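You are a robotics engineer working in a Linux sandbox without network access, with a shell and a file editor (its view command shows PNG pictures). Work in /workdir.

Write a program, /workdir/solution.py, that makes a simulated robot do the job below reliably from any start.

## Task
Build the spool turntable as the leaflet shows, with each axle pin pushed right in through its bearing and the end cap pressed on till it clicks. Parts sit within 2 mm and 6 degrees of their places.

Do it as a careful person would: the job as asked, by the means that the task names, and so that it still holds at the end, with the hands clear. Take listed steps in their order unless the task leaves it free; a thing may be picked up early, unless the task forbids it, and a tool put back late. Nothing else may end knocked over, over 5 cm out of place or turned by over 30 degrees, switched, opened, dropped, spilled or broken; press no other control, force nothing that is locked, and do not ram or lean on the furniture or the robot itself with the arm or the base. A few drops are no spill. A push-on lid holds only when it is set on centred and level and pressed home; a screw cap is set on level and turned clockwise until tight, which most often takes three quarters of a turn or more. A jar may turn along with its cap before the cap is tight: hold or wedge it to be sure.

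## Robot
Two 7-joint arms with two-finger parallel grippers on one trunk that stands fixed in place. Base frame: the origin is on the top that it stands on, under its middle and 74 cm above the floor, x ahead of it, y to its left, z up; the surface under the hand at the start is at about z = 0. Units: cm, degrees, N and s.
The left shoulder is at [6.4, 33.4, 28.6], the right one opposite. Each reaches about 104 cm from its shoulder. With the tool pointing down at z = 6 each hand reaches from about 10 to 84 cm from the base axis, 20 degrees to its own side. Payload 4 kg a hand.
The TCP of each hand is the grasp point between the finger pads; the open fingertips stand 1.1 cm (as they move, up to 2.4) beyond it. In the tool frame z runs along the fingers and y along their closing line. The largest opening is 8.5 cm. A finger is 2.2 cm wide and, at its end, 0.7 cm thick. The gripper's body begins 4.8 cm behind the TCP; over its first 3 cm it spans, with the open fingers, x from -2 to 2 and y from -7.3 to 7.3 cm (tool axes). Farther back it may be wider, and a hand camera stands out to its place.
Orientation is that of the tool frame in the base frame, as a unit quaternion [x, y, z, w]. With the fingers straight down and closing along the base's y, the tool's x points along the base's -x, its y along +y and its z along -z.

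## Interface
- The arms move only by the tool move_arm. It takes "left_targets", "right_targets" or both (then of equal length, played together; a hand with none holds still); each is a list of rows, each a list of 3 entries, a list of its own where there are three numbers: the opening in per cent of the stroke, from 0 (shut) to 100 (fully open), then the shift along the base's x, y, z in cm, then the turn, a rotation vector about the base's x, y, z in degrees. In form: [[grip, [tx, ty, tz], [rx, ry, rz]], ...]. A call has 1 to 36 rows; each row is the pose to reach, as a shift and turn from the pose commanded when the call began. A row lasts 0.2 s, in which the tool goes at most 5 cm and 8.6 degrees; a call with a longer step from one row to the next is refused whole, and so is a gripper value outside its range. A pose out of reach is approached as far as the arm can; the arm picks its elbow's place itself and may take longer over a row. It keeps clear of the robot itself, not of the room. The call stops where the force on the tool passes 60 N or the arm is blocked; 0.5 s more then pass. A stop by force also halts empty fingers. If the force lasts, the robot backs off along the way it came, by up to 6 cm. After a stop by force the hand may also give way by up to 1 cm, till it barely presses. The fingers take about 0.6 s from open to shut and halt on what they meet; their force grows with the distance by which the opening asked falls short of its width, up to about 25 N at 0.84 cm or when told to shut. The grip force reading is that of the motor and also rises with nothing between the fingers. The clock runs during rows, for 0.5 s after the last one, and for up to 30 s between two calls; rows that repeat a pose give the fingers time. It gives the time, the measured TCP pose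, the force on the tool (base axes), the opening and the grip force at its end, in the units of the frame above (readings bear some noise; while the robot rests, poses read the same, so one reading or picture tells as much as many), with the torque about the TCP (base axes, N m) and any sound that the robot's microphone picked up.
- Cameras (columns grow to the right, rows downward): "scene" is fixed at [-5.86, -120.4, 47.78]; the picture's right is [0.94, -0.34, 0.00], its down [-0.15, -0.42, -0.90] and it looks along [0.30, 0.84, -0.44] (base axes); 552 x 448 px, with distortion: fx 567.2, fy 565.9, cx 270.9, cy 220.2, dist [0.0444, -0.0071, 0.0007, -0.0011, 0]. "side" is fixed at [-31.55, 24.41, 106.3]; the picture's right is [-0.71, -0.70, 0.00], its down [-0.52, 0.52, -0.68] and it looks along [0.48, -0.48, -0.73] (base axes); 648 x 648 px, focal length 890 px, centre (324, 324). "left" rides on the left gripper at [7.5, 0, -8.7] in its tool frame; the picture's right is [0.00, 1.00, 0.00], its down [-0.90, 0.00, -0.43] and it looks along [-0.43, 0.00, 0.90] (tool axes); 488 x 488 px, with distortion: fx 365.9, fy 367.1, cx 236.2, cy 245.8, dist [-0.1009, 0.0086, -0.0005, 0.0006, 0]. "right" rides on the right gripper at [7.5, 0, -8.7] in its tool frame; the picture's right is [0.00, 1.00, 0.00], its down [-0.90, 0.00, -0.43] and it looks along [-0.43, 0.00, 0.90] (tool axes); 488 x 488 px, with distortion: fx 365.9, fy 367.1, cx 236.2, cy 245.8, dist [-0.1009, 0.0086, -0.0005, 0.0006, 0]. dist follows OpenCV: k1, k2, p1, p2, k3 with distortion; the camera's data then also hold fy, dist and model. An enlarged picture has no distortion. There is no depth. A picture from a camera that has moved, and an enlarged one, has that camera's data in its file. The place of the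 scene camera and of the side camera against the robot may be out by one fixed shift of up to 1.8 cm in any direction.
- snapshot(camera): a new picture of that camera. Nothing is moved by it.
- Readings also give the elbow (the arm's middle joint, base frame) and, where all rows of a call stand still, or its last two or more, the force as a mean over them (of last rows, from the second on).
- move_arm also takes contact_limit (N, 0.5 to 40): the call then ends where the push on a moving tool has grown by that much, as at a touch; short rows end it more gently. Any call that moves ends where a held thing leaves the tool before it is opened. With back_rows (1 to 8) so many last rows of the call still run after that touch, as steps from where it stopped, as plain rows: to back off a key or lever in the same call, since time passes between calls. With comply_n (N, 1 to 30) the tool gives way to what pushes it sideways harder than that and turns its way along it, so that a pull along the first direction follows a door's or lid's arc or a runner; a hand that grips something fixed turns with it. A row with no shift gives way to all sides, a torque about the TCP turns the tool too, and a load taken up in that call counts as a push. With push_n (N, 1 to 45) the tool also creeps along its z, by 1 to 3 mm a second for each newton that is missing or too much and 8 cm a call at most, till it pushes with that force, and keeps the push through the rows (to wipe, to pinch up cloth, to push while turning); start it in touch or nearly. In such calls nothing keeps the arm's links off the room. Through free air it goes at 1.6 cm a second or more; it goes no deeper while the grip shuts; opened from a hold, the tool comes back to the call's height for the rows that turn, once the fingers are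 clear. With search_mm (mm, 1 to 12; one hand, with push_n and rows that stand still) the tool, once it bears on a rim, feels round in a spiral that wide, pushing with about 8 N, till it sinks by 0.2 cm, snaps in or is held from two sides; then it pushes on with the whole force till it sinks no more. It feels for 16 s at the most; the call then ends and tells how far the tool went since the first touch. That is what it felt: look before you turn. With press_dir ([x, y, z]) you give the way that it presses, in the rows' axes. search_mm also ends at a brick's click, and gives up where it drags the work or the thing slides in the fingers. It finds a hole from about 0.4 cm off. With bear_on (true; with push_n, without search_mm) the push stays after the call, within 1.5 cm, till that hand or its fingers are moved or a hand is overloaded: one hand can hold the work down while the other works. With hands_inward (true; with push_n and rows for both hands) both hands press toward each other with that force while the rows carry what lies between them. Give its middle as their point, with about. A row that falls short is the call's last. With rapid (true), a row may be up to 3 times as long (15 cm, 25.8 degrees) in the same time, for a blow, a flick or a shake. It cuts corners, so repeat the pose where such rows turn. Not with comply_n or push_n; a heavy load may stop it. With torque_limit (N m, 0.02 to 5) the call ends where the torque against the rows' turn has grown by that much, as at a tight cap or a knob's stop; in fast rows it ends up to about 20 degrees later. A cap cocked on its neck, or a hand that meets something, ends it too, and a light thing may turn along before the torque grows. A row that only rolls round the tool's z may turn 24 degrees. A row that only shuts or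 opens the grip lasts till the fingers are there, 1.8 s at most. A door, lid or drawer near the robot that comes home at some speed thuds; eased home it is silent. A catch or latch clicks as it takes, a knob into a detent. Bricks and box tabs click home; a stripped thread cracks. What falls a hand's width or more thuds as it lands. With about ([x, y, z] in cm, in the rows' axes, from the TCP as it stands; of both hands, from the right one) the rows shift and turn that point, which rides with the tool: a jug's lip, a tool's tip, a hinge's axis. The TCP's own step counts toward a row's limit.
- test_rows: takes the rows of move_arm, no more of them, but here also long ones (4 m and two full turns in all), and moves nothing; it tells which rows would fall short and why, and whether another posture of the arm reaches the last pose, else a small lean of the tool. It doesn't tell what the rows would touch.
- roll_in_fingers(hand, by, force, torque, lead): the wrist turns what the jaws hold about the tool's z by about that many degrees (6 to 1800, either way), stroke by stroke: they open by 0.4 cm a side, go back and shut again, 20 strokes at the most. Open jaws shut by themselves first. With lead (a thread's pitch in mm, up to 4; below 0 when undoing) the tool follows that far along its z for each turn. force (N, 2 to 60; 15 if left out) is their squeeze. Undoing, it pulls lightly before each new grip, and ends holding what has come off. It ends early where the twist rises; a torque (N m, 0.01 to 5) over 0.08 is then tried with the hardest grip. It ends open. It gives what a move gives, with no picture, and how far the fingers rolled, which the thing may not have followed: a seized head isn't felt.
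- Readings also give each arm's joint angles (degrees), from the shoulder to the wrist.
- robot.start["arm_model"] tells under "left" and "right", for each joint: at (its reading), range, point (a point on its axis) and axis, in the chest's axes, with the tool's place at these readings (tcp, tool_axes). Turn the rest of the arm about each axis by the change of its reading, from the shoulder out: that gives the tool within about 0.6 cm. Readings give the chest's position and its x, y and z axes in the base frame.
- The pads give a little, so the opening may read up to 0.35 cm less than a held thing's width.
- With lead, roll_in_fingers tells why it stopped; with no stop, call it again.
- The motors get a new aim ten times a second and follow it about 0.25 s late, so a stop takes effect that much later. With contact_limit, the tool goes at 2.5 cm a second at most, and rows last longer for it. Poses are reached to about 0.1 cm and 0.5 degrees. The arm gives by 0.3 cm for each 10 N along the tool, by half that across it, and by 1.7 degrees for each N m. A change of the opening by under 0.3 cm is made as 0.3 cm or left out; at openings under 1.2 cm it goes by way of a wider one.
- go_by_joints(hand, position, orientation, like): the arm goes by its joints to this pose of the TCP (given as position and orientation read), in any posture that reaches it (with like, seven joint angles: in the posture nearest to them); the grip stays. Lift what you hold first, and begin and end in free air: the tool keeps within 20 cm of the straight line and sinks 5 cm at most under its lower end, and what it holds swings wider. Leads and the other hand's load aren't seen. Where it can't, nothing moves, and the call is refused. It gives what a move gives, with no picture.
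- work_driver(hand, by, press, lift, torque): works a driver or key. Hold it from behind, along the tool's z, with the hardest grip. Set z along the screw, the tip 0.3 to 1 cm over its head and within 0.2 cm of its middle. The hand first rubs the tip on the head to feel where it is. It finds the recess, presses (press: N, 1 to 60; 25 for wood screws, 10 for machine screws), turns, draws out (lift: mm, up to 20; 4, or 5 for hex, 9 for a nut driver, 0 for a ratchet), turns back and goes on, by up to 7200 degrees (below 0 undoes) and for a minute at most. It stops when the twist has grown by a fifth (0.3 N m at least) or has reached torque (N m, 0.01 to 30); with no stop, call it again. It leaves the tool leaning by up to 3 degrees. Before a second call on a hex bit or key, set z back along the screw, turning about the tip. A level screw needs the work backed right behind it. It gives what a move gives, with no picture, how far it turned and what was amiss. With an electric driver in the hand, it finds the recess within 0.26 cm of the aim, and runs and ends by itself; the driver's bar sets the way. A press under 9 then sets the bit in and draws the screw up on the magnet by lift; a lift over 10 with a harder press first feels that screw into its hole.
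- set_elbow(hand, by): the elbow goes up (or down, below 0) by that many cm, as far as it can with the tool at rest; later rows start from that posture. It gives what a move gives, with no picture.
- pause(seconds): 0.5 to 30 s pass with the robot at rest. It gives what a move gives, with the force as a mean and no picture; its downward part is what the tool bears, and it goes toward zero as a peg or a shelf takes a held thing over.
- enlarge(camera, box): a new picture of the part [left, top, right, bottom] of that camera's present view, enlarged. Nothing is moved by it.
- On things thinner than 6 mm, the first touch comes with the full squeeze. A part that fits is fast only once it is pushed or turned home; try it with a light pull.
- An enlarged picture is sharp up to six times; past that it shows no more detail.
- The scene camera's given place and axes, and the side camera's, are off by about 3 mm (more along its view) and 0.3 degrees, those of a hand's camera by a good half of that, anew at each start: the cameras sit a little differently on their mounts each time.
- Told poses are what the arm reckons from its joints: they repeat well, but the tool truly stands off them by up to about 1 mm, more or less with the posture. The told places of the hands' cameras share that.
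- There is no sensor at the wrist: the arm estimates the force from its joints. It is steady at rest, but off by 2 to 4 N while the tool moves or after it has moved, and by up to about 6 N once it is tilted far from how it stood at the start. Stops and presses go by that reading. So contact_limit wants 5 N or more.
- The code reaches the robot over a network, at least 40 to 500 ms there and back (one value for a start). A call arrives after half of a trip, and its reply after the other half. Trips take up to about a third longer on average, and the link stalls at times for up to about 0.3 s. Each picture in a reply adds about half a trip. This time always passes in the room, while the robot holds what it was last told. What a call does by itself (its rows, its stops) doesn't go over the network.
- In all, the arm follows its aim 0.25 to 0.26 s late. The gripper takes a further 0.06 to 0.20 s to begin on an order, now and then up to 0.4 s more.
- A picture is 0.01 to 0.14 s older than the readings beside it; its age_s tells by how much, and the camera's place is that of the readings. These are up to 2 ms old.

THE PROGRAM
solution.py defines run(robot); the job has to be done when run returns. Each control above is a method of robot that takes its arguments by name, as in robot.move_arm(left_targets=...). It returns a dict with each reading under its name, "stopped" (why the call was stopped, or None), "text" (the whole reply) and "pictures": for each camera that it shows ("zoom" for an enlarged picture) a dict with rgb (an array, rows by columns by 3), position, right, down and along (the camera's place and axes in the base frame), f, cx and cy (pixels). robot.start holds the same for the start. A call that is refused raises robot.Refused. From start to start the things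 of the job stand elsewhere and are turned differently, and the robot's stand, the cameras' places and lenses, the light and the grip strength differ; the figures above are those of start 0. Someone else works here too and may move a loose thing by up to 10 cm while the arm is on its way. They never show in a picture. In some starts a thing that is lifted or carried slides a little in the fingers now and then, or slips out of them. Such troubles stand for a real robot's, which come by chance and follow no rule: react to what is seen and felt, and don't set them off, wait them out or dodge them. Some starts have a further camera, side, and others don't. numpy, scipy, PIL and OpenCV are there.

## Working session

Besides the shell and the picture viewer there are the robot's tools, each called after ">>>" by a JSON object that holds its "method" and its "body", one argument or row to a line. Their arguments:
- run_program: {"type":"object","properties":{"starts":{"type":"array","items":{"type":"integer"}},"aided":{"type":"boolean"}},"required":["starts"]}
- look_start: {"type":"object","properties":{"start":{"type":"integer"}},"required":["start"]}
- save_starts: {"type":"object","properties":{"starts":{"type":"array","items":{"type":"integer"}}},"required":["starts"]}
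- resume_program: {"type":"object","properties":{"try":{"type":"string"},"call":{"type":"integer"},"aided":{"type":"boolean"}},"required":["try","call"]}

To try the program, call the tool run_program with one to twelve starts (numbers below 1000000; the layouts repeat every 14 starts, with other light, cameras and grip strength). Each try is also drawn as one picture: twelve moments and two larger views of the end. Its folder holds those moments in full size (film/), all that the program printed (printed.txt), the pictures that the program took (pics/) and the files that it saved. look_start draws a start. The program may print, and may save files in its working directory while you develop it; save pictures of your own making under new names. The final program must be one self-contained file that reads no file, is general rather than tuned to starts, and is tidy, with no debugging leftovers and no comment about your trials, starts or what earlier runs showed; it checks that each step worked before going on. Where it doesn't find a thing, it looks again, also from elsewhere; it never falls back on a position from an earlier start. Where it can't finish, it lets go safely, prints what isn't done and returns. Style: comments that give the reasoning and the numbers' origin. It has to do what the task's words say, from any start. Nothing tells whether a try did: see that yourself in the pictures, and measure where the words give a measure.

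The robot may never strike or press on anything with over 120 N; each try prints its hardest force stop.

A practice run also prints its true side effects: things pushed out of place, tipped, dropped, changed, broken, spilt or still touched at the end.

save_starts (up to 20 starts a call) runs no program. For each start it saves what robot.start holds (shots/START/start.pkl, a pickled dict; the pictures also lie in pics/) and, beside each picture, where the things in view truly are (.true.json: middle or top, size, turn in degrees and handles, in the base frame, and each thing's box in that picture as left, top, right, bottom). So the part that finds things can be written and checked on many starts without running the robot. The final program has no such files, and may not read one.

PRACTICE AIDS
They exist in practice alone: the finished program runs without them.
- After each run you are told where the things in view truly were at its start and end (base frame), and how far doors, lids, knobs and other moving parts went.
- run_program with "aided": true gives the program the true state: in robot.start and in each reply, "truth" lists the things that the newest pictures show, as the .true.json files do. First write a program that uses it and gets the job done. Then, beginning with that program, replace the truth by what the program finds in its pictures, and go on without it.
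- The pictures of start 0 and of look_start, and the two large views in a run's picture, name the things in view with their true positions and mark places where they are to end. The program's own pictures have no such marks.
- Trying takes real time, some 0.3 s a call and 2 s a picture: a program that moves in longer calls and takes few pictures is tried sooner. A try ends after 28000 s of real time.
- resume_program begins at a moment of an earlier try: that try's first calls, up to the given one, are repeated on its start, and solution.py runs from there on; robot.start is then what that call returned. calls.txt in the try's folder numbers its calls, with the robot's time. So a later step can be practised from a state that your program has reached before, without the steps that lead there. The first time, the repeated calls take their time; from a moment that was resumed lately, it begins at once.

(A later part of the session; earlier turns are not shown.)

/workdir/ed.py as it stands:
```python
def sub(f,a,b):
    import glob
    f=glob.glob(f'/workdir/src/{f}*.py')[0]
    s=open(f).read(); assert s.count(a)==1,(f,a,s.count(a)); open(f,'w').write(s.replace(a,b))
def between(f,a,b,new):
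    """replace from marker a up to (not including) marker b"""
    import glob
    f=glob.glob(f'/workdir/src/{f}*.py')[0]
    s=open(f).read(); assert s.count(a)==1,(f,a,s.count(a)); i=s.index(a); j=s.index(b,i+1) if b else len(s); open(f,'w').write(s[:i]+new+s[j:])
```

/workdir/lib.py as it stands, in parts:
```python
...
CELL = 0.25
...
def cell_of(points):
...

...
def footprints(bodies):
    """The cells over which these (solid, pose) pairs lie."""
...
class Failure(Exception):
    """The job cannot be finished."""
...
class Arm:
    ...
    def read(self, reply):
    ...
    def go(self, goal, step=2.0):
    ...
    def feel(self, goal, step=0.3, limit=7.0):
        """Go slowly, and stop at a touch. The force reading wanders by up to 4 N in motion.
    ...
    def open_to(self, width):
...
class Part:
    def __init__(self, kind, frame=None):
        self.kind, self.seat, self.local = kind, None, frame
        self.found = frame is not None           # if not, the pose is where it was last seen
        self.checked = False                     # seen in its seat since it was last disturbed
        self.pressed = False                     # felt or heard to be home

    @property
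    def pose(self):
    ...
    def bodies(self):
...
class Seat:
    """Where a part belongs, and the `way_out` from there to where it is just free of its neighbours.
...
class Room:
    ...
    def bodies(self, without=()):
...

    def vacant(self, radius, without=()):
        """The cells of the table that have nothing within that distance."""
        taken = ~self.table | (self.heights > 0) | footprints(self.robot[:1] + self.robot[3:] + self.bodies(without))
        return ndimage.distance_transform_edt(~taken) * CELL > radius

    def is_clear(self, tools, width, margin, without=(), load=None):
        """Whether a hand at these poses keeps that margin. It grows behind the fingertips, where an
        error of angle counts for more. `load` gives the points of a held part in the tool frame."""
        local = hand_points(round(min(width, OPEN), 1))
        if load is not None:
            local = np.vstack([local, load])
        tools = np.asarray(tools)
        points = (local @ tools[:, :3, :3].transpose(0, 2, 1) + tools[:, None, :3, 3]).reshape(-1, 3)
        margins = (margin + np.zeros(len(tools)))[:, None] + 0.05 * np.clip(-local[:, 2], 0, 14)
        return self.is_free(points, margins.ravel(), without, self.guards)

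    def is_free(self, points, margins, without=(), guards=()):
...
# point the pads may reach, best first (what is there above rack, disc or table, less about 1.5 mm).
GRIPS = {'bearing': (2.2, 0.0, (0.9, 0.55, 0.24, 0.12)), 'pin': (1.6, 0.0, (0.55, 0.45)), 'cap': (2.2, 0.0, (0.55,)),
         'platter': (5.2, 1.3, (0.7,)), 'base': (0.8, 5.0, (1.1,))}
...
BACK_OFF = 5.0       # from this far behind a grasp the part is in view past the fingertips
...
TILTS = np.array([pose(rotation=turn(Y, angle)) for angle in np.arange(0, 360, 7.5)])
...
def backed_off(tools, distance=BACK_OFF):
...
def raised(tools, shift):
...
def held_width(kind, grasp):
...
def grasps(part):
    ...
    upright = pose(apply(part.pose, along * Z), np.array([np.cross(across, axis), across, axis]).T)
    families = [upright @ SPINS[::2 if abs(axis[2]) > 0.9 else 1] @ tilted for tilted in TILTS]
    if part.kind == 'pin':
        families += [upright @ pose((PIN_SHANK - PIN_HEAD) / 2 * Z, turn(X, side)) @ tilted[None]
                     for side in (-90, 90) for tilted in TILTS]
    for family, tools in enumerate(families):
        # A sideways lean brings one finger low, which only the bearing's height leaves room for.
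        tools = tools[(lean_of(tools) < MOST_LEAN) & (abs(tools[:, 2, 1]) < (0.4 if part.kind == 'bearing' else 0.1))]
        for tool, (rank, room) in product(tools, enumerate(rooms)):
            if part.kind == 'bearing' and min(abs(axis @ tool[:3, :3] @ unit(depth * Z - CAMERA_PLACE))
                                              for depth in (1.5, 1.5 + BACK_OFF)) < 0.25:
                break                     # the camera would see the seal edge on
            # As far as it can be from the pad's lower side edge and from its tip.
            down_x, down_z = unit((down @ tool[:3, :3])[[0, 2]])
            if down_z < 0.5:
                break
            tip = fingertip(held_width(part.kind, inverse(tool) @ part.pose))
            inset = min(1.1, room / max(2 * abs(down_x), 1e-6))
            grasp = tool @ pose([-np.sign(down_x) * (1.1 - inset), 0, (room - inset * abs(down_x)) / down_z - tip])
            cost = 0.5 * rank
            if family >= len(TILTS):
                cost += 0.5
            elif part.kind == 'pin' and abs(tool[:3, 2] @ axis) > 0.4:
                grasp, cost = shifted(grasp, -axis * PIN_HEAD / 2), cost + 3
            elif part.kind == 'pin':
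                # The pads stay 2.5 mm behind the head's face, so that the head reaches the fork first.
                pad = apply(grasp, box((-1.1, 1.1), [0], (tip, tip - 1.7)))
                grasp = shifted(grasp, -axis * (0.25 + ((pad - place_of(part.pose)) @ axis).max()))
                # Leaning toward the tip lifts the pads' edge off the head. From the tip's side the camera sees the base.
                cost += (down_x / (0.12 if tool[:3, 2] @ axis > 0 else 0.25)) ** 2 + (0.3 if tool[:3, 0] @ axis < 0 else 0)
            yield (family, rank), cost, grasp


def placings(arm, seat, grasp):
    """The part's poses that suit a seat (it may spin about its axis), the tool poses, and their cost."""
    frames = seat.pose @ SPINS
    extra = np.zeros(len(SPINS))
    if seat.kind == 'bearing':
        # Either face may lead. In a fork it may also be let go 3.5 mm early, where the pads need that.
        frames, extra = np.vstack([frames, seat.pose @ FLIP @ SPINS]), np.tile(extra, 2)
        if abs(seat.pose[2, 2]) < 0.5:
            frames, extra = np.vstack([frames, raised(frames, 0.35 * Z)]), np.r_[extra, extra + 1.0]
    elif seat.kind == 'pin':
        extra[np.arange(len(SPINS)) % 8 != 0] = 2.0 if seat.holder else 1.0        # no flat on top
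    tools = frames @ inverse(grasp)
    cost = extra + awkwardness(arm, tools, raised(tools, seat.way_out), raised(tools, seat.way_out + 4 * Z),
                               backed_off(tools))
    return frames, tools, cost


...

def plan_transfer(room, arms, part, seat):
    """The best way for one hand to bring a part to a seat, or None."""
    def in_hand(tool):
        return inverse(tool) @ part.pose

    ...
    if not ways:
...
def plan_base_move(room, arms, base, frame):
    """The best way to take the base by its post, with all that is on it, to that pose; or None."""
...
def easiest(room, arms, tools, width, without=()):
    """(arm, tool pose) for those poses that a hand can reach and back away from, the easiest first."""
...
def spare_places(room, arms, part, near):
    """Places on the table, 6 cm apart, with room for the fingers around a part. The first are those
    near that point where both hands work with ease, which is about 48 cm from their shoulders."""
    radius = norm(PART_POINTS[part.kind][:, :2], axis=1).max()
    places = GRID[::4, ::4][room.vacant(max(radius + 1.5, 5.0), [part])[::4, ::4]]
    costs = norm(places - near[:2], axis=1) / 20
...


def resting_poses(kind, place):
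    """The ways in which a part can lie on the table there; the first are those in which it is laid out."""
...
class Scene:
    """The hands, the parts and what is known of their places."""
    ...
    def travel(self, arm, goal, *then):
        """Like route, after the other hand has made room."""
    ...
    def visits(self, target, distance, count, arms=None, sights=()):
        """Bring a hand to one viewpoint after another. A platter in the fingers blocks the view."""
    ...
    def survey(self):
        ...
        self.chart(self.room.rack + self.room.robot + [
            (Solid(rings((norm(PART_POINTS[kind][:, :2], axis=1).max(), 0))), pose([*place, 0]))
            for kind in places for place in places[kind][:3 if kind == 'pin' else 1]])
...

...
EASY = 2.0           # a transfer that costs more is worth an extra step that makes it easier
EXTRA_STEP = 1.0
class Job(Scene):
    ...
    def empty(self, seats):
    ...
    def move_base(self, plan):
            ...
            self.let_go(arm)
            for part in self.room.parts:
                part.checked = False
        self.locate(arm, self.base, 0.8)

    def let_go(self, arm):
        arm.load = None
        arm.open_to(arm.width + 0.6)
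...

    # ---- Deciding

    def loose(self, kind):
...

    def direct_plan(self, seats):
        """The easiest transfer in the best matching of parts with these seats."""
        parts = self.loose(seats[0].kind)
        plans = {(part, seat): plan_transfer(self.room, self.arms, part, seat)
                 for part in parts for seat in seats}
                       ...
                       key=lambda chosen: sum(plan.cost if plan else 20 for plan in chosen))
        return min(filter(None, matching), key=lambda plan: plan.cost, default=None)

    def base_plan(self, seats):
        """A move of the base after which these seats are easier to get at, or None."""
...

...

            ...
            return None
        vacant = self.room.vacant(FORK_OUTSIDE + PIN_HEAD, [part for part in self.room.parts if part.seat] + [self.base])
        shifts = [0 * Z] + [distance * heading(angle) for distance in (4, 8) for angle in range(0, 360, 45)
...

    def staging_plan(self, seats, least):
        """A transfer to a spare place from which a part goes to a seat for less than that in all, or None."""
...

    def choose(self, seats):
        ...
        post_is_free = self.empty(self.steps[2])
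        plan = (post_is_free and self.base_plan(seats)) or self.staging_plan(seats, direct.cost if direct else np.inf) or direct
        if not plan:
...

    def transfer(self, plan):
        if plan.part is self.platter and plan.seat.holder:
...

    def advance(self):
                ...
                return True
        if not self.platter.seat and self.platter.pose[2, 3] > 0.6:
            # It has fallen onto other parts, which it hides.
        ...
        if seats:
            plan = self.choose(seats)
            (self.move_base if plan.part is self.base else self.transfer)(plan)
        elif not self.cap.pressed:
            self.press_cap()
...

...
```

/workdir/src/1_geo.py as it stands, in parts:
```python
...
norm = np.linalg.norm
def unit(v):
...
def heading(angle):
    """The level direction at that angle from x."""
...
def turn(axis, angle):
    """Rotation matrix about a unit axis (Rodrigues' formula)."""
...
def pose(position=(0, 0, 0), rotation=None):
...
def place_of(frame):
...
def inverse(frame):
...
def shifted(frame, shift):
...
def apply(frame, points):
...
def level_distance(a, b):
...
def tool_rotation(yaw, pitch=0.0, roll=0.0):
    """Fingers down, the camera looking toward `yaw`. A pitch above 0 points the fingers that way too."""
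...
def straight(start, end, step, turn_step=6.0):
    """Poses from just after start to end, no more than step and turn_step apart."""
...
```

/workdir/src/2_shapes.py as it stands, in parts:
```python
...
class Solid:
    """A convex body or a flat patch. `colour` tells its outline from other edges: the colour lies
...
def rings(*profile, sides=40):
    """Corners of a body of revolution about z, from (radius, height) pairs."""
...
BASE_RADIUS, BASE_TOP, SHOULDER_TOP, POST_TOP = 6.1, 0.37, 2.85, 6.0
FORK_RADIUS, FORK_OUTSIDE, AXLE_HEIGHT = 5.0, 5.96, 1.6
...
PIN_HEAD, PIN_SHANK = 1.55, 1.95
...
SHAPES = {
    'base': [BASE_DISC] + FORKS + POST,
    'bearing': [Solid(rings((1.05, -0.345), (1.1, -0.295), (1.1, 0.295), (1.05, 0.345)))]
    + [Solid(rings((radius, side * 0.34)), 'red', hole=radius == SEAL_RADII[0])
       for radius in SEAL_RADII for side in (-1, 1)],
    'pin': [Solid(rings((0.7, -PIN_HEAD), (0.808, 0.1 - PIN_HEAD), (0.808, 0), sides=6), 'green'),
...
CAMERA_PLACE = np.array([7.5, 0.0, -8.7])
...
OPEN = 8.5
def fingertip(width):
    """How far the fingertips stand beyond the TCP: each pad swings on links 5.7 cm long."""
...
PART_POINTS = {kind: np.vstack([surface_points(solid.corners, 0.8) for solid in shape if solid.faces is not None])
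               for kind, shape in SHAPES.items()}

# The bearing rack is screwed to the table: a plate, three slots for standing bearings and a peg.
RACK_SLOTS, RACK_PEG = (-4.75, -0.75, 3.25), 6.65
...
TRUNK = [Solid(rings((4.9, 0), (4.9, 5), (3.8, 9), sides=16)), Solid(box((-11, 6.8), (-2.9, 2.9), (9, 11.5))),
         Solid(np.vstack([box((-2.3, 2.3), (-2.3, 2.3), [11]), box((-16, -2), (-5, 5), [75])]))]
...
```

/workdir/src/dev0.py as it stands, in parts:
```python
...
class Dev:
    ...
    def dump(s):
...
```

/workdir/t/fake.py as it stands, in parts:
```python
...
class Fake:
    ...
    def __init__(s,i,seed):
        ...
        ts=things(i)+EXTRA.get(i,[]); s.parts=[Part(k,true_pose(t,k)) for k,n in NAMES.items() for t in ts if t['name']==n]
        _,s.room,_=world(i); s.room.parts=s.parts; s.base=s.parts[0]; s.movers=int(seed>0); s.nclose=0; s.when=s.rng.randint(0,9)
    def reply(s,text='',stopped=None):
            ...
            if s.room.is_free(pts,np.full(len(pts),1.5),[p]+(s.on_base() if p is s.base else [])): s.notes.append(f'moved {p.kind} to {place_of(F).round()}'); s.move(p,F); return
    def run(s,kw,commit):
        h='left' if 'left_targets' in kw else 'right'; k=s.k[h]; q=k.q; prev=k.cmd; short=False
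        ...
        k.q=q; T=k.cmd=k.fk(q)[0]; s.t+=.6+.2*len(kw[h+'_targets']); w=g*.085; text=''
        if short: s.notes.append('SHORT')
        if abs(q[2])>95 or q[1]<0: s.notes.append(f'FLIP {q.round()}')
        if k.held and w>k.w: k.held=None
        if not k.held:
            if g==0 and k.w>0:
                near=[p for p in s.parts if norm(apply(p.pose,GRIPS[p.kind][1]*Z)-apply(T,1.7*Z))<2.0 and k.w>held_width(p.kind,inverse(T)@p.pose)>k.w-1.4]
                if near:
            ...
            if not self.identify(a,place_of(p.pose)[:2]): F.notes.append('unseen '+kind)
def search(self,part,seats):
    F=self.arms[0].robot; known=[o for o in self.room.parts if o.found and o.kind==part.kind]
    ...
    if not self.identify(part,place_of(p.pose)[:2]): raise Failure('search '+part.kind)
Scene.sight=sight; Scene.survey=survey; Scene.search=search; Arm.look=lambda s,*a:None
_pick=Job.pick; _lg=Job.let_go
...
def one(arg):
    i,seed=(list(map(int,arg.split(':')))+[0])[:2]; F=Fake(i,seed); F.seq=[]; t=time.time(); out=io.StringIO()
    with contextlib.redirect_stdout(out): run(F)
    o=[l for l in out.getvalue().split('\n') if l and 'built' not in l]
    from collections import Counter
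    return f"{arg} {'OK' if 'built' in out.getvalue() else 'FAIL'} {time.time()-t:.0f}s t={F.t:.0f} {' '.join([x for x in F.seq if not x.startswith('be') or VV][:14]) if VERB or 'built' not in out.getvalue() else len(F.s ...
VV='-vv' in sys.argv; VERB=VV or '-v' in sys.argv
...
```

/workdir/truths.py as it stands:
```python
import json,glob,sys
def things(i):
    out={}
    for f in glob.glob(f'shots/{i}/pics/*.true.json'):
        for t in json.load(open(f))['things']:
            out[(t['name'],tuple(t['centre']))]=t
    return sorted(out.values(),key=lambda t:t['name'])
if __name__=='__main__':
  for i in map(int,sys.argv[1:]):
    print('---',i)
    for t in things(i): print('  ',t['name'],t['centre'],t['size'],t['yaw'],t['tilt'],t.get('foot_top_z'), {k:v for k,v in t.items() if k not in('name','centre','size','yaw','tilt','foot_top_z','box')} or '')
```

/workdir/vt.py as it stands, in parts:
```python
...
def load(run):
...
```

```bash
cd /workdir && cat > /tmp/e3.py <<'EOF'
from ed import *
sub(6, "= 2.0 if seat.holder else 1.0 ", "= 3.5 if seat.holder else 1.0 ")
s=open('/workdir/t/fake.py').read()
a=s.index("def search(self,part,seats):"); b=s.index("Scene.sight=sight")
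s=s[:a]+'''def missing(self,part):
    F=self.arms[0].robot; known=[o for o in self.room.parts if o.found and o.kind==part.kind and o is not part]
    return [p for p in F.parts if p.kind==part.kind and all(norm(place_of(p.pose)-place_of(o.pose))>.6 for o in known)][0]
def outlooks(self,part):
    p=missing(self,part)
    for arm in self.visits(place_of(p.pose)*[1,1,0],30,3):
        if not arm.load: arm.open_to(OPEN)
        yield arm,[p.pose[:2,3]]
def triangulate(self,part,seats):
    p=missing(self,part)
    for arm,_ in self.outlooks(part):
        for _ in self.visits(place_of(p.pose),22,2,sights=[place_of(p.pose)-arm.eye]): return p.pose.copy()
    raise Failure('no view of '+part.kind)
'''+s[b:].replace("Scene.search=search","Scene.outlooks=outlooks; Scene.triangulate=triangulate")
s=s.replace("        if short: s.notes.append('SHORT')\n","""        if short: s.notes.append('SHORT')
        if k.held and k.held is not s.base and s.seed>=100 and T[2,3]>9 and s.drops<3 and s.rng.rand()<.2:
            s.reply(); p,k.held,k.w=k.held,None,0; s.drops+=1; s.drop(p); return s.reply('','the held thing left the tool')
""").replace("s.movers=int(seed>0);","s.movers=int(0<seed<100); s.drops=0;")
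s=s.replace("    def run(s,kw,commit):","""    def drop(s,p):
        R=s.rng; c=place_of(p.pose); B=place_of(s.base.pose)
        for n in range(500):
            xy=c[:2]+R.randn(2)*(2+n/50); r=level_distance(xy,B); fs=resting_poses(p.kind,xy)
            F=fs[0] if R.rand()<.35 else fs[R.randint(len(fs))]; F=pose(place_of(F),turn(Z,R.rand()*360)@F[:3,:3])
            if p.kind=='platter':
                if r<11:
                    d=unit(np.r_[xy-B[:2],0]); F=pose(B+d*7.3+2.0*Z,turn(np.cross(Z,d),17)); break
            elif r<5.7: F=shifted(F,(.37 if p.kind!='cap' else 3.1 if r>3.7 else 4.9)*Z)
            pts=apply(F,PART_POINTS[p.kind]); pts[:,2]+=.05
            if s.room.is_free(pts,np.zeros(len(pts)),[p]): break
        p.pose=F; s.notes.append(f'drop {p.kind} r={r:.1f} ax={F[2,2]:.0f} z={F[2,3]:.1f}')
    def run(s,kw,commit):""")
s=s.replace("list(dict.fromkeys(F.notes))[:3]","list(dict.fromkeys(F.notes))[:4]").replace("for l in out.getvalue().split('\\n') if l and 'built' not in l]","for l in out.getvalue().split('\\n') if l and 'built' not in l and 'held thing' not in l and 'arm stopped' not in l]")
open('/workdir/t/fake.py','w').write(s)
EOF
python3 -c "import sys; sys.path.insert(0,'/workdir'); exec(open('/tmp/e3.py').read())"
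export OMP_NUM_THREADS=1 OPENBLAS_NUM_THREADS=1; time ./py t/fake.py $(for i in 0 1 2 3 4 5 6 7 8 9 10 11 12 13; do echo $i:$((100+i)) $i:$((200+i)); done) | cut -c1-420
```

```text
0:100 OK 21s t=585 17 ['drop bearing r=8.8 ax=0 z=1.1', 'drop pin r=30.2 ax=0 z=0.7', 'drop pin r=7.4 ax=0 z=0.7'] 
0:200 OK 39s t=622 16 ['drop bearing r=5.4 ax=0 z=1.5', 'drop bearing r=2.8 ax=1 z=0.7', 'drop platter r=3.0 ax=1 z=2.0'] 
1:101 OK 48s t=599 15 ['drop bearing r=7.7 ax=0 z=1.1', 'drop bearing r=7.9 ax=1 z=0.3', 'drop platter r=0.9 ax=1 z=2.0'] ['1xthe platter met something above its place.']
1:201 FAIL 12s t=396 piL0.0(-0,0>0,-0!)>0,0) piL0.4(0,0 piL0.0(0,0>-0,30)>-0,-0) piL1.7(15,0>15,-0)>-10,-0) plR0.2(8,0>8,-0) caR0.2(7,0 ['drop pin r=7.9 ax=0 z=0.7', 'drop bearing r=2.6 ax=1 z=0.7', 'drop cap r=2.7 ax=0 z=6.0'] ['1xGiving up, as no hand can fit the end cap. Still to do: fit the end ca']
2:102 OK 14s t=479 13 ['drop pin r=11.2 ax=0 z=0.7', 'drop pin r=8.9 ax=0 z=0.7', 'drop pin r=7.9 ax=0 z=0.7'] 
2:202 OK 14s t=431 12 ['drop bearing r=8.4 ax=0 z=1.1', 'drop bearing r=4.7 ax=0 z=1.5', 'drop cap r=2.9 ax=1 z=5.7'] 
3:103 OK 22s t=520 15 ['drop bearing r=1.7 ax=0 z=1.5', 'drop pin r=10.1 ax=0 z=0.7', 'drop pin r=7.7 ax=0 z=0.7'] 
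3:203 FAIL 27s t=436 baL0.1*[8, 70](-7,0>-8,0) piL0.0(0,0>-0,-0)>-0,-0) piL0.0*(0,0>-0,-0) piR0.4(0,0>-0,-0)>-10,0) baR0.1*[0, -70](8,0>8,0) piL0.0(0,0 baR0.1*[0, -45](8,0>8,0) ['drop bearing r=2.0 ax=0 z=1.5', 'drop bearing r=4.0 ax=0 z=1.5', 'drop pin r=7.1 ax=1 z=1.6'] ['1xGiving up, as no hand can fit axle pin 2. Still to do: fit axle pin 2,']
4:104 FAIL 56s t=319 piL0.0(0,0 piL0.1(0,0>-0,0!) PIL0.6*(-7,0 piL0.0(-0,0>-0,30)>-0,-0) ['drop bearing r=2.8 ax=0 z=1.5', 'drop pin r=8.2 ax=0 z=0.7', 'drop pin r=30.3 ax=0 z=0.7'] ['1xGiving up, as no hand can fit axle pin 3. Still to do: fit axle pin 3,']
4:204 OK 18s t=518 14 ['drop pin r=1.7 ax=0 z=1.1', 'drop pin r=10.6 ax=0 z=0.7', 'drop platter r=4.2 ax=1 z=2.0'] 
5:105 OK 26s t=604 17 ['drop pin r=54.3 ax=0 z=0.7', 'drop platter r=1.7 ax=1 z=2.0', 'drop platter r=3.4 ax=1 z=2.0'] 
5:205 OK 35s t=568 15 ['drop bearing r=5.5 ax=0 z=1.5', 'drop pin r=57.1 ax=0 z=0.7', 'drop pin r=57.9 ax=0 z=0.7'] 
6:106 OK 55s t=638 16 ['drop bearing r=5.2 ax=0 z=1.5', 'drop bearing r=5.1 ax=1 z=0.7', 'drop pin r=28.5 ax=0 z=0.7'] ['1xthe bearing is not in its place.']
6:206 OK 13s t=443 11  
7:107 OK 10s t=462 12 ['drop pin r=7.6 ax=0 z=0.7', 'drop pin r=10.7 ax=0 z=0.7', 'drop pin r=12.7 ax=0 z=0.7'] 
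7:207 FAIL 10s t=287 piL0.0(0,0>-0,-0)>0,0) piL0.0(-0,0 piL0.1(0,0>-0,30)>-0,-0) piL1.7(15,0 ['drop pin r=12.7 ax=0 z=0.7', 'drop pin r=3.6 ax=1 z=1.9'] ['1xGiving up, as no hand can fit axle pin 2. Still to do: fit axle pin 2,']
8:108 FAIL 32s t=400 piL0.0(0,0>-0,-0!)>-0,0) piL0.0(-0,0>-0,-0)>0,-0) piL0.3(0,0 PIL0.6*(-8,0>-8,0) piL0.3(-0,0>-0,-0)>-0,-0) ['drop bearing r=6.9 ax=1 z=0.3', 'drop pin r=7.7 ax=0 z=0.7'] ['1xthe bearing is not in its place.', '1xGiving up, as no hand can fit the bearing on the post. Still to do: fi']
8:208 OK 28s t=393 10 ['drop bearing r=4.8 ax=1 z=0.7'] 
9:109 OK 40s t=548 15 ['drop pin r=38.0 ax=0 z=0.7', 'drop bearing r=4.5 ax=0 z=1.5', 'drop bearing r=1.0 ax=0 z=1.5'] 
9:209 OK 17s t=626 16 ['drop pin r=9.8 ax=0 z=0.7', 'drop pin r=15.1 ax=0 z=0.7', 'drop platter r=2.8 ax=1 z=2.0'] 
10:110 OK 21s t=571 15 ['drop pin r=27.0 ax=0 z=0.7', 'drop platter r=3.3 ax=1 z=2.0'] 
10:210 OK 53s t=624 16 ['drop bearing r=7.7 ax=1 z=0.3', 'drop bearing r=45.2 ax=1 z=0.3', 'drop pin r=9.0 ax=0 z=0.7'] ['1xthe bearing is not in its place.']
11:111 OK 49s t=517 13 ['drop bearing r=3.1 ax=1 z=0.7', 'drop bearing r=10.2 ax=1 z=0.3', 'drop bearing r=33.3 ax=0 z=1.1'] 
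11:211 OK 19s t=422 11 ['drop bearing r=5.6 ax=0 z=1.5'] 
12:112 OK 21s t=621 16 ['drop platter r=1.7 ax=1 z=2.0', 'drop platter r=3.1 ax=1 z=2.0', 'drop platter r=1.9 ax=1 z=2.0'] 
12:212 OK 61s t=507 12 ['drop bearing r=3.2 ax=1 z=0.7', 'drop bearing r=4.5 ax=0 z=1.5', 'drop bearing r=3.5 ax=0 z=1.5'] 
13:113 FAIL 72s t=433 piL0.0(0,0>-0,-0) piL0.0*(-0,0>-0,-0) piR1.7(8,0>8,-30)>30,-0) PIR3.1*(37,0>0,-0) piR4.5(0,0 piR6.1(38,0>37,-30)>30,0) ['drop bearing r=2.0 ax=0 z=1.5', 'drop pin r=5.5 ax=0 z=1.1'] ['1xthe bearing is not in its place.', '1xGiving up, as no hand can fit the bearing on the post. Still to do: fi']
13:213 OK 20s t=538 14 ['drop pin r=7.6 ax=0 z=0.7', 'drop pin r=41.8 ax=0 z=0.7', 'drop platter r=1.1 ax=1 z=2.0'] 
real	7m10.875s
user	14m8.947s
sys	0m0.478s
```

```bash
cd /workdir && python3 - <<'EOF'
s=open('/workdir/t/fake.py').read()
s=s.replace("        if k.held and w>k.w: k.held=None\n","""        if k.held and w>k.w:
            p,k.held=k.held,None
            if p.kind=='bearing' and 1.8<p.pose[2,3]<2.1: p.pose=shifted(p.pose,(1.6-p.pose[2,3])*Z)
""")
s=s.replace("    with contextlib.redirect_stdout(out): run(F)\n","""    with contextlib.redirect_stdout(out): run(F)
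    if 'built' not in out.getvalue(): pickle.dump([(p.kind,p.pose) for p in F.parts],open(f'/tmp/fail_{i}_{seed}.pkl','wb'))
""")
open('/workdir/t/fake.py','w').write(s)
EOF
export OMP_NUM_THREADS=1 OPENBLAS_NUM_THREADS=1; ./py t/fake.py 4:104 3:203 8:108 7:207| cut -c1-320; python3 - <<'EOF'
import pickle,numpy as np
np.set_printoptions(precision=1,suppress=True)
for f in ('4_104','3_203','7_207'):
    print(f,[(k[:3],list(p[:3,3].round(1)),int(np.degrees(np.arctan2(*p[[1,0],0 if k=='base' else 2])))) for k,p in pickle.load(open(f'/tmp/fail_{f}.pkl','rb')) if k in('base','pin')].__repr__().replace('np.float64',''))
EOF
```

```text
4:104 FAIL 64s t=319 piL0.0(0,0 piL0.1(0,0>-0,0!) PIL0.6*(-7,0 piL0.0(-0,0>-0,30)>-0,-0) ['drop bearing r=2.8 ax=0 z=1.5', 'drop pin r=8.2 ax=0 z=0.7', 'drop pin r=30.3 ax=0 z=0.7'] ['1xGiving up, as no hand can fit axle pin 3. Still to do: fit axle pin 3,']
3:203 FAIL 33s t=436 baL0.1*[8, 70](-7,0>-8,0) piL0.0(0,0>-0,-0)>-0,-0) piL0.0*(0,0>-0,-0) piR0.4(0,0>-0,-0)>-10,0) baR0.1*[0, -70](8,0>8,0) piL0.0(0,0 baR0.1*[0, -45](8,0>8,0) ['drop bearing r=2.0 ax=0 z=1.5', 'drop bearing r=4.0 ax=0 z=1.5', 'drop pin r=7.1 ax=1 z=1.6'] ['1xGiving up, as no hand can fit axle pin 2. S
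8:108 FAIL 42s t=396 piL0.0(0,0>-0,-0!)>-0,0) piL0.0(-0,0>-0,-0)>0,-0) piL0.3(0,0 PIR3.0*(30,0 piL0.3(0,0>0,0)>-0,0) ['drop bearing r=6.9 ax=1 z=0.3', 'drop pin r=9.2 ax=0 z=0.7', 'drop pin r=19.2 ax=0 z=0.7'] ['1xGiving up, as no hand can fit the bearing on the post. Still to do: fi']
7:207 FAIL 11s t=287 piL0.0(0,0>-0,-0)>0,0) piL0.0(-0,0 piL0.1(0,0>-0,30)>-0,-0) piL1.7(15,0 ['drop pin r=12.7 ax=0 z=0.7', 'drop pin r=3.6 ax=1 z=1.9'] ['1xGiving up, as no hand can fit axle pin 2. Still to do: fit axle pin 2,']
4_104 [('bas', [(19.6), (-27.1), (0.0)], -48), ('pin', [(23.4), (-31.4), (1.6)], 132), ('pin', [(21.4), (-21.7), (1.6)], -108), ('pin', [(23.7), (1.5), (0.7)], 16)]
3_203 [('bas', [(30.1), (-37.1), (0.0)], -30), ('pin', [(35.1), (-40.0), (1.6)], 149), ('pin', [(25.1), (-40.0), (1.6)], 29), ('pin', [(24.4), (-32.8), (1.6)], 0)]
7_207 [('bas', [(27.8), (-32.8), (0.0)], 139), ('pin', [(24.2), (-32.9), (1.9)], 0), ('pin', [(23.5), (-29.0), (1.6)], -40), ('pin', [(33.2), (-30.9), (1.6)], -161)]
```

```bash
cd /workdir && cat > /tmp/e4.py <<'EOF'
from ed import *
between(6, "    def vacant(self, radius, without=()):", "    def is_clear(", '''    def clearance(self, without=()):
        """For each cell of the table, the distance to the nearest thing."""
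        standing = [self.robot[0], *self.robot[len(TRUNK):], *self.bodies(without)]
        return ndimage.distance_transform_edt(self.table & (self.heights == 0) & ~footprints(standing)) * CELL

''')
sub(6, "GRID[::4, ::4][room.vacant(max(radius + 1.5, 5.0), [part])[::4, ::4]]", "GRID[::4, ::4][room.clearance([part])[::4, ::4] > max(radius + 1.5, 5.0)]")
sub(8, "vacant = self.room.vacant(FORK_OUTSIDE + PIN_HEAD, [part for part in self.room.parts if part.seat] + [self.base])", "vacant = self.room.clearance([part for part in self.room.parts if part.seat] + [self.base]) > FORK_OUTSIDE + PIN_HEAD")
sub(6, "'cap': (2.2, 0.0, (0.55,))", "'cap': (2.2, 0.0, (0.55, 0.9))")
between(6, "        for tool, (rank, room) in product(tools, enumerate(rooms)):", "            if family >= len(TILTS):", '''        for tool, (rank, room), centred in product(tools, enumerate(rooms), (False, True)):
            if part.kind == 'bearing' and min(abs(axis @ tool[:3, :3] @ unit(depth * Z - CAMERA_PLACE))
                                              for depth in (1.5, 1.5 + BACK_OFF)) < 0.25:
                continue                  # the camera would see the seal edge on
            # The part lies as far as it can from the pad's lower side edge and from its tip. One that is
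            # to be tipped over may have to be centred, as the other side edge will then be the lower.
            down_x, down_z = unit((down @ tool[:3, :3])[[0, 2]])
            inset = 1.1 if centred else min(1.1, room / max(2 * abs(down_x), 1e-6))
            depth = (room - inset * abs(down_x)) / max(down_z, 1e-6)
            if down_z < 0.5 or centred and (abs(down_x) < 0.5 or depth < 0.1):
                continue
            tip = fingertip(held_width(part.kind, inverse(tool) @ part.pose))
            grasp = tool @ pose([-np.sign(down_x) * (1.1 - inset), 0, depth - tip])
            cost = 0.5 * (rank + centred)
''')
sub(6, "yield (family, rank), cost, grasp", "yield (family, rank, centred), cost, grasp")
sub(6, """        # no flat on top
""", """        # no flat on top
    if not seat.holder and seat.kind in ('pin', 'cap'):
        # Tipping a part over on the table takes a little fall, or the pads would touch first.
        frames, extra = np.vstack([frames, raised(frames, 0.9 * Z)]), np.r_[extra, extra + 3.0]
""")
sub(8, '''    # ---- Deciding
''', '''    def shove(self, part):
        """Push a part out of a cramped spot with the shut fingers. Returns False if there is no way."""
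        centre, points = place_of(part.pose), apply(part.pose, PART_POINTS[part.kind])
        clearance = self.room.clearance([part])
        ends = sorted((centre + 4 * heading(angle) for angle in range(0, 360, 20)),
                      key=lambda end: -clearance[cell_of(end)] - level_distance(end, place_of(self.base.pose)) / 2)
        for end in ends:
            push = end - centre
            swept = np.vstack([points + share * push + 0.2 * Z for share in (0.25, 0.5, 0.75, 1)])
            if self.room.is_free(swept, np.zeros(len(swept)), [part]):
                behind = centre + unit(push) * (((points - centre) @ unit(push)).min() - 1.4)
                tools = [pose([*behind[:2], points[:, 2].min() + lift], tool_rotation(yaw, pitch)) @ pose(-fingertip(0) * Z)
                         for yaw in range(0, 360, 30) for pitch in (-20, 0, 20) for lift in (0.2, 0.55)]
                for arm, tool in islice(easiest(self.room, self.arms, tools, 0.0), 8):
                    path = straight(tool, shifted(tool, push), 1.0)
                    arm.grip = 0.0
                    if self.room.is_clear(path, 0.0, 0.05, [part]) and self.travel(arm, backed_off(tool), tool, path[-1]):
                        part.found = False
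                        if not arm.feel(tool, 0.5):
                            arm.feel(path[-1], 0.5)
                        arm.go(backed_off(arm.tool))
                        return True
        return False

    # ---- Deciding
''')
between(8, "        plan = (post_is_free and", "    def transfer(", '''        return (post_is_free and self.base_plan(seats)) or self.staging_plan(seats, direct.cost if direct else np.inf) or direct

''')
sub(8, '''            (self.move_base if plan.part is self.base else self.transfer)(plan)
''', '''            if plan:
                (self.move_base if plan.part is self.base else self.transfer)(plan)
            elif not any(self.room.clearance([part])[cell_of(place_of(part.pose))] < 8 and self.shove(part)
                         for part in self.loose(seats[0].kind)):
                raise Failure(f'no hand can fit {seats[0].name}')
''')
s=open('/workdir/t/fake.py').read()
s=s.replace("        if k.held and w>k.w:\n","""        if not k.held and k.w==0 and g==0 and 'contact_limit' in kw and abs(t[2])<.3 and norm(t)>3:
            p=min(s.parts[1:],key=lambda p:norm(place_of(p.pose)-place_of(T)+t+2*Z)); p.pose=shifted(p.pose,np.array(t)*.9); s.notes.append('shoved')
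            if level_distance(place_of(p.pose),place_of(s.base.pose))>6.5: p.pose=shifted(p.pose,-apply(p.pose,PART_POINTS[p.kind])[:,2].min()*Z)
        if k.held and w>k.w:
""").replace("p.pose=shifted(p.pose,(1.6-p.pose[2,3])*Z)\n","""p.pose=shifted(p.pose,(1.6-p.pose[2,3])*Z)
            if level_distance(place_of(p.pose),place_of(s.base.pose))>8: p.pose=shifted(p.pose,-apply(p.pose,PART_POINTS[p.kind])[:,2].min()*Z)
""")
s=s.replace("        if short: s.notes.append('SHORT')\n","""        if short: s.notes.append('SHORT')
""").replace("s.seed>=100 and T[2,3]>9 and s.drops<3 and s.rng.rand()<.2:","s.seed>=100 and T[2,3]>9 and s.drops<3 and (s.rng.rand()<.2 if s.seed<1000 else k.held.kind=='cap' and s.drops<1):")
s=s.replace("F=fs[0] if R.rand()<.35 else","F=fs[-1] if s.seed>=2000 else fs[0] if R.rand()<.35 and s.seed<1000 else").replace("[:4] or ''","[:5] or ''")
open('/workdir/t/fake.py','w').write(s)
EOF
python3 -c "import sys; sys.path.insert(0,'/workdir'); exec(open('/tmp/e4.py').read())"
export OMP_NUM_THREADS=1 OPENBLAS_NUM_THREADS=1; time ./py t/fake.py 1:201 3:203 8:108 7:207 13:113 1:1001 2:1002 3:1003 4:1004 7:1007 8:2008 9:2009 11:2011 12:2012| cut -c1-380
cat > t/t21.py <<'EOF'
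import sys; sys.path.insert(0,'t')
import fake
from fake import *
_c=Job.choose
def choose(self,seats):
    p=_c(self,seats)
    if not p:
        o=sys.stderr
        print('no plan',seats[0].name,[ (q.kind,place_of(q.pose).round(1)) for q in self.loose(seats[0].kind)],file=o)
        start=self.base.pose
        for a in (25,-25,45,-45,70,-70,95,-95):
            print(a,plan_base_move(self.room,self.arms,self.base,pose(place_of(start),turn(Z,a)@start[:3,:3])) is not None,end=';',file=o)
        print([ (q.kind[:3],place_of(q.pose).round(1)) for q in self.room.parts],file=o)
    return p
Job.choose=choose
print(one(sys.argv[1])[:100])
EOF
./py t/t21.py 4:104
```

```text
1:201 OK 27s t=467 13 ['drop pin r=7.9 ax=0 z=0.7', 'drop bearing r=2.6 ax=1 z=0.7', 'drop cap r=2.7 ax=0 z=6.0'] 
3:203 FAIL 41s t=498 baL0.1*[8, 70](-7,0>-8,0) piL0.0(0,0>-0,-0)>-0,-0) piL0.0*(0,0>-0,-0) piR0.4(0,0>-0,-0)>-10,0) baR0.1*[0, -70](8,0>8,0) piL0.0(0,0 baR0.1*[0, -45](8,0>8,0) ['drop bearing r=2.0 ax=0 z=1.5', 'drop bearing r=4.0 ax=0 z=1.5', 'drop pin r=7.1 ax=1 z=1.6', 'shoved'] ['1xGiving up, as no hand can fit axle pin 2. Still to do: fit axle pin 2,']
8:108 OK 46s t=493 12 ['drop bearing r=6.9 ax=1 z=0.3', 'drop pin r=9.2 ax=0 z=0.7', 'drop pin r=19.2 ax=0 z=0.7', 'shoved'] 
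7:207 FAIL 12s t=287 piL0.0(0,0>-0,-0)>0,0) piL0.0(-0,0 piL0.1(0,0>-0,30)>-0,-0) piL1.7(15,0 ['drop pin r=12.7 ax=0 z=0.7', 'drop pin r=3.6 ax=1 z=1.9'] ['1xGiving up, as no hand can fit axle pin 2. Still to do: fit axle pin 2,']
13:113 OK 108s t=652 18 ['drop bearing r=2.0 ax=0 z=1.5', 'drop pin r=9.4 ax=0 z=0.7', 'shoved', 'drop cap r=2.8 ax=0 z=6.0'] 
1:1001 OK 23s t=416 11 ['drop cap r=2.7 ax=0 z=6.0'] 
2:1002 FAIL 20s t=378 piL0.0(0,0>-0,30)>-0,-0) piL0.1(-0,0>0,-0!)>0,-0) piL0.2(0,0>-0,-8!)>-0,0) plR0.5(7,0>8,-0) caL0.5(15,0 ['drop cap r=4.7 ax=0 z=4.2', 'shoved'] ['1xGiving up, as no hand can fit the end cap. Still to do: fit the end ca']
3:1003 OK 38s t=520 14 ['drop cap r=0.3 ax=-1 z=5.7'] 
4:1004 OK 29s t=448 12 ['drop cap r=2.8 ax=0 z=6.0'] 
7:1007 OK 23s t=415 11 ['drop cap r=12.7 ax=0 z=1.1'] 
8:2008 OK 35s t=408 11 ['drop cap r=4.0 ax=-1 z=3.9'] 
9:2009 OK 33s t=512 13 ['drop cap r=2.1 ax=-1 z=5.7'] 
11:2011 OK 31s t=449 12 ['drop cap r=2.3 ax=-1 z=5.7'] 
12:2012 OK 30s t=435 12 ['drop cap r=23.4 ax=-1 z=0.8'] 
4:104 FAIL 76s t=260 piL0.0(0,0>-0,-0)>-0,-0) piL0.1(0,0>-0,0!) ['drop bearing r=2.8 ax=0 z=1.5', 's
real	4m8.613s
user	8m12.835s
sys	0m0.371s
no plan axle pin 3 [('pin', array([23.7,  1.5,  0.7]))]
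25 False;-25 False;45 False;-45 False;70 False;-70 False;95 False;-95 False;[('bas', array([ 19.6, -27.1,   0. ])), ('bea', array([ 22.2, -28. ,   1.5])), ('bea', array([ 22.9, -30.8,   1.6])), ('bea', array([ 21.1, -22.3,   1.6])), ('bea', array([ 14.7, -28.1,   1.6])), ('pin', array([ 23.4, -31.4,   1.6])), ('pin', array([ 21.4, -21.7,   1.6])), ('pin', array([23.7,  1.5,  0.7])), ('pla', array([ 21.3, -48.4,   0. ])), ('cap', array([  9.4, -42.3,   0.8]))]
no plan axle pin 3 [('pin', array([20.9,  3.8,  0.7]))]
25 False;-25 False;45 False;-45 False;70 False;-70 False;95 False;-95 False;[('bas', array([ 19.6, -27.1,   0. ])), ('bea', array([ 22.2, -28. ,   1.5])), ('bea', array([ 22.9, -30.8,   1.6])), ('bea', array([ 21.1, -22.3,   1.6])), ('bea', array([ 14.7, -28.1,   1.6])), ('pin', array([ 23.4, -31.4,   1.6])), ('pin', array([ 21.4, -21.7,   1.6])), ('pin', array([20.9,  3.8,  0.7])), ('pla', array([ 21.3, -48.4,   0. ])), ('cap', array([  9.4, -42.3,   0.8]))]
no plan axle pin 3 [('pin', array([18.1,  6.2,  0.7]))]
25 False;-25 False;45 False;-45 False;70 False;-70 False;95 False;-95 False;[('bas', array([ 19.6, -27.1,   0. ])), ('bea', array([ 22.2, -28. ,   1.5])), ('bea', array([ 22.9, -30.8,   1.6])), ('bea', array([ 21.1, -22.3,   1.6])), ('bea', array([ 14.7, -28.1,   1.6])), ('pin', array([ 23.4, -31.4,   1.6])), ('pin', array([ 21.4, -21.7,   1.6])), ('pin', array([18.1,  6.2,  0.7])), ('pla', array([ 21.3, -48.4,   0. ])), ('cap', array([  9.4, -42.3,   0.8]))]
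```

```bash
cd /workdir && cat > /tmp/e5.py <<'EOF'
from ed import *
sub(2, """# The bearing rack is screwed""", """RADII = {kind: norm(points[:, :2], axis=1).max() for kind, points in PART_POINTS.items()}

# The bearing rack is screwed""")
sub(2, "for kind, shape in SHAPES.items()}\n\nRADII", "for kind, shape in SHAPES.items()}\nRADII")
sub(6, "    radius = norm(PART_POINTS[part.kind][:, :2], axis=1).max()\n", "")
sub(6, "max(radius + 1.5, 5.0)", "max(RADII[part.kind] + 1.5, 5.0)")
sub(7, "(Solid(rings((norm(PART_POINTS[kind][:, :2], axis=1).max(), 0))), pose([*place, 0]))", "(Solid(rings((RADII[kind], 0))), pose([*place, 0]))")
sub(6, """        self.pressed = False                     # felt or heard to be home
""", """        self.pressed = False                     # felt or heard to be home
        self.shoves = 0
""")
sub(8, """        centre, points = place_of(part.pose), apply(part.pose, PART_POINTS[part.kind])
""", """        part.shoves += 1
        centre, points = place_of(part.pose), apply(part.pose, PART_POINTS[part.kind])
        # A pin that stands on its head is pushed high up, so that it lies down.
        lifts = [2.4] if part.kind == 'pin' and part.pose[2, 2] > 0.9 else [0.2, 0.55]
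""")
sub(8, "for lift in (0.2, 0.55)]", "for lift in lifts]")
between(8, "    def staging_plan(self, seats, least):", "    def transfer(", '''    def stagings(self, part):
        """Transfers to places on the table, in each way that the part can lie there."""
        for place in islice(spare_places(self.room, self.arms, part, place_of(self.base.pose)), 5):
            frames = resting_poses(part.kind, place)
            for frame in frames[:12:3] if part.kind == 'pin' else frames:
                plan = plan_transfer(self.room, self.arms, part, Seat(part.kind, 'a spare place', frame, Z))
                if plan:
                    yield plan

    def staging_plan(self, parts, seats, least):
        """A transfer to a spare place from which a part goes to a seat for less than that in all, or None."""
        best = None
        for first in chain(*map(self.stagings, parts)):
            if first.cost + EXTRA_STEP < least:
                start, first.part.pose = first.part.pose, first.seat.pose
                second = cheapest(plan_transfer(self.room, self.arms, first.part, seat) for seat in seats)
                first.part.pose = start
                if second and first.cost + EXTRA_STEP + second.cost < least:
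                    best, least = first, first.cost + EXTRA_STEP + second.cost
            if least < EXTRA_STEP + EASY:
                break
        return best

    def choose(self, seats):
        parts = self.loose(seats[0].kind)
        direct = self.direct_plan(parts, seats)
        if direct and direct.cost < EASY:
            return direct
        post_is_free = self.empty(self.steps[2])
        return ((post_is_free and self.base_plan(seats))
                or self.staging_plan(parts, seats, direct.cost if direct else np.inf) or direct)

    def clearing_plan(self, part, seats):
        """For a part that has fallen onto the base, and would be in the way there."""
        direct = cheapest(plan_transfer(self.room, self.arms, part, seat) for seat in seats
                          if seat.kind == part.kind and part is not self.platter)
        if direct and direct.cost < EXTRA_STEP + EASY:
            return direct
        return cheapest(islice(self.stagings(part), 12)) or direct

    def carry_out(self, plan, parts, aim):
        if not plan:
            if not any(part is not self.platter and part.shoves < 3 and self.shove(part) for part in parts):
                raise Failure(f'no hand can {aim}')
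        elif plan.part is self.base:
            self.move_base(plan)
        else:
            self.transfer(plan)

''')
sub(8, '''    def direct_plan(self, seats):
        """The easiest transfer in the best matching of parts with these seats."""
        parts = self.loose(seats[0].kind)
''', '''    def direct_plan(self, parts, seats):
        """The easiest transfer in the best matching of these parts and seats."""
''')
sub(8, "        return min(filter(None, matching), key=lambda plan: plan.cost, default=None)", "        return cheapest(matching)")
sub(6, '''def plan_transfer(room, arms, part, seat):''', '''def cheapest(plans):
    return min(filter(None, plans), key=lambda plan: plan.cost, default=None)


def plan_transfer(room, arms, part, seat):''')
between(8, "        if not self.platter.seat and self.platter.pose[2, 3] > 0.6:", "        for part in self.room.parts:\n            if part.seat and not part.checked", '''        for part in self.room.parts:
            if not part.seat and part is not self.base and level_distance(
                    place_of(part.pose), place_of(self.base.pose)) < BASE_RADIUS + RADII[part.kind] - 0.3:
                self.carry_out(self.clearing_plan(part, seats), [part], f'take the {part.kind} off the base')
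                return True
''')
between(8, "            plan = self.choose(seats)\n", "        elif not self.cap.pressed:", '''            self.carry_out(self.choose(seats), self.loose(seats[0].kind), f'fit {seats[0].name}')
''')
s=open('/workdir/t/fake.py').read()
s=s.replace("s.notes.append('shoved')\n","""s.notes.append('shoved')
            if p.kind=='pin' and p.pose[2,2]>.9: p.pose=shifted(resting_poses('pin',place_of(p.pose)+.4*np.array(t))[3],0*Z)
""")
open('/workdir/t/fake.py','w').write(s)
EOF
python3 -c "import sys; sys.path.insert(0,'/workdir'); exec(open('/tmp/e5.py').read())"
export OMP_NUM_THREADS=1 OPENBLAS_NUM_THREADS=1; time ./py t/fake.py 3:203 7:207 2:1002 4:104 0 5 6 9 13 1:101 | cut -c1-380
```

```text
3:203 OK 32s t=616 16 ['drop bearing r=2.0 ax=0 z=1.5', 'drop bearing r=8.1 ax=0 z=1.1', 'drop pin r=7.1 ax=1 z=1.6', 'shoved'] 
7:207 OK 15s t=490 12 ['drop pin r=12.7 ax=0 z=0.7', 'drop pin r=3.6 ax=1 z=1.9', 'shoved', 'drop bearing r=4.0 ax=1 z=0.7'] 
2:1002 FAIL 22s t=378 piL0.0(0,0>-0,30)>-0,-0) piL0.1(-0,0>0,-0!)>0,-0) piL0.2(0,0>-0,-8!)>-0,0) plR0.5(7,0>8,-0) caL0.5(15,0 ['drop cap r=4.7 ax=0 z=4.2', 'shoved'] ['1xGiving up, as no hand can fit the end cap. Still to do: fit the end ca']
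4:104 OK 44s t=540 15 ['drop bearing r=2.8 ax=0 z=1.5', 'shoved', 'drop pin r=8.2 ax=0 z=0.7', 'drop pin r=7.0 ax=0 z=0.7'] 
0 OK 16s t=524 13  
5 OK 27s t=502 13  
6 OK 16s t=443 11  
9 OK 18s t=447 11  
13 OK 20s t=446 11  
1:101 OK 57s t=601 15 ['drop bearing r=7.7 ax=0 z=1.1', 'drop bearing r=7.9 ax=1 z=0.3', 'drop platter r=0.9 ax=1 z=2.0'] ['1xthe platter met something above its place.']
real	2m35.789s
user	4m25.004s
sys	0m0.288s
```

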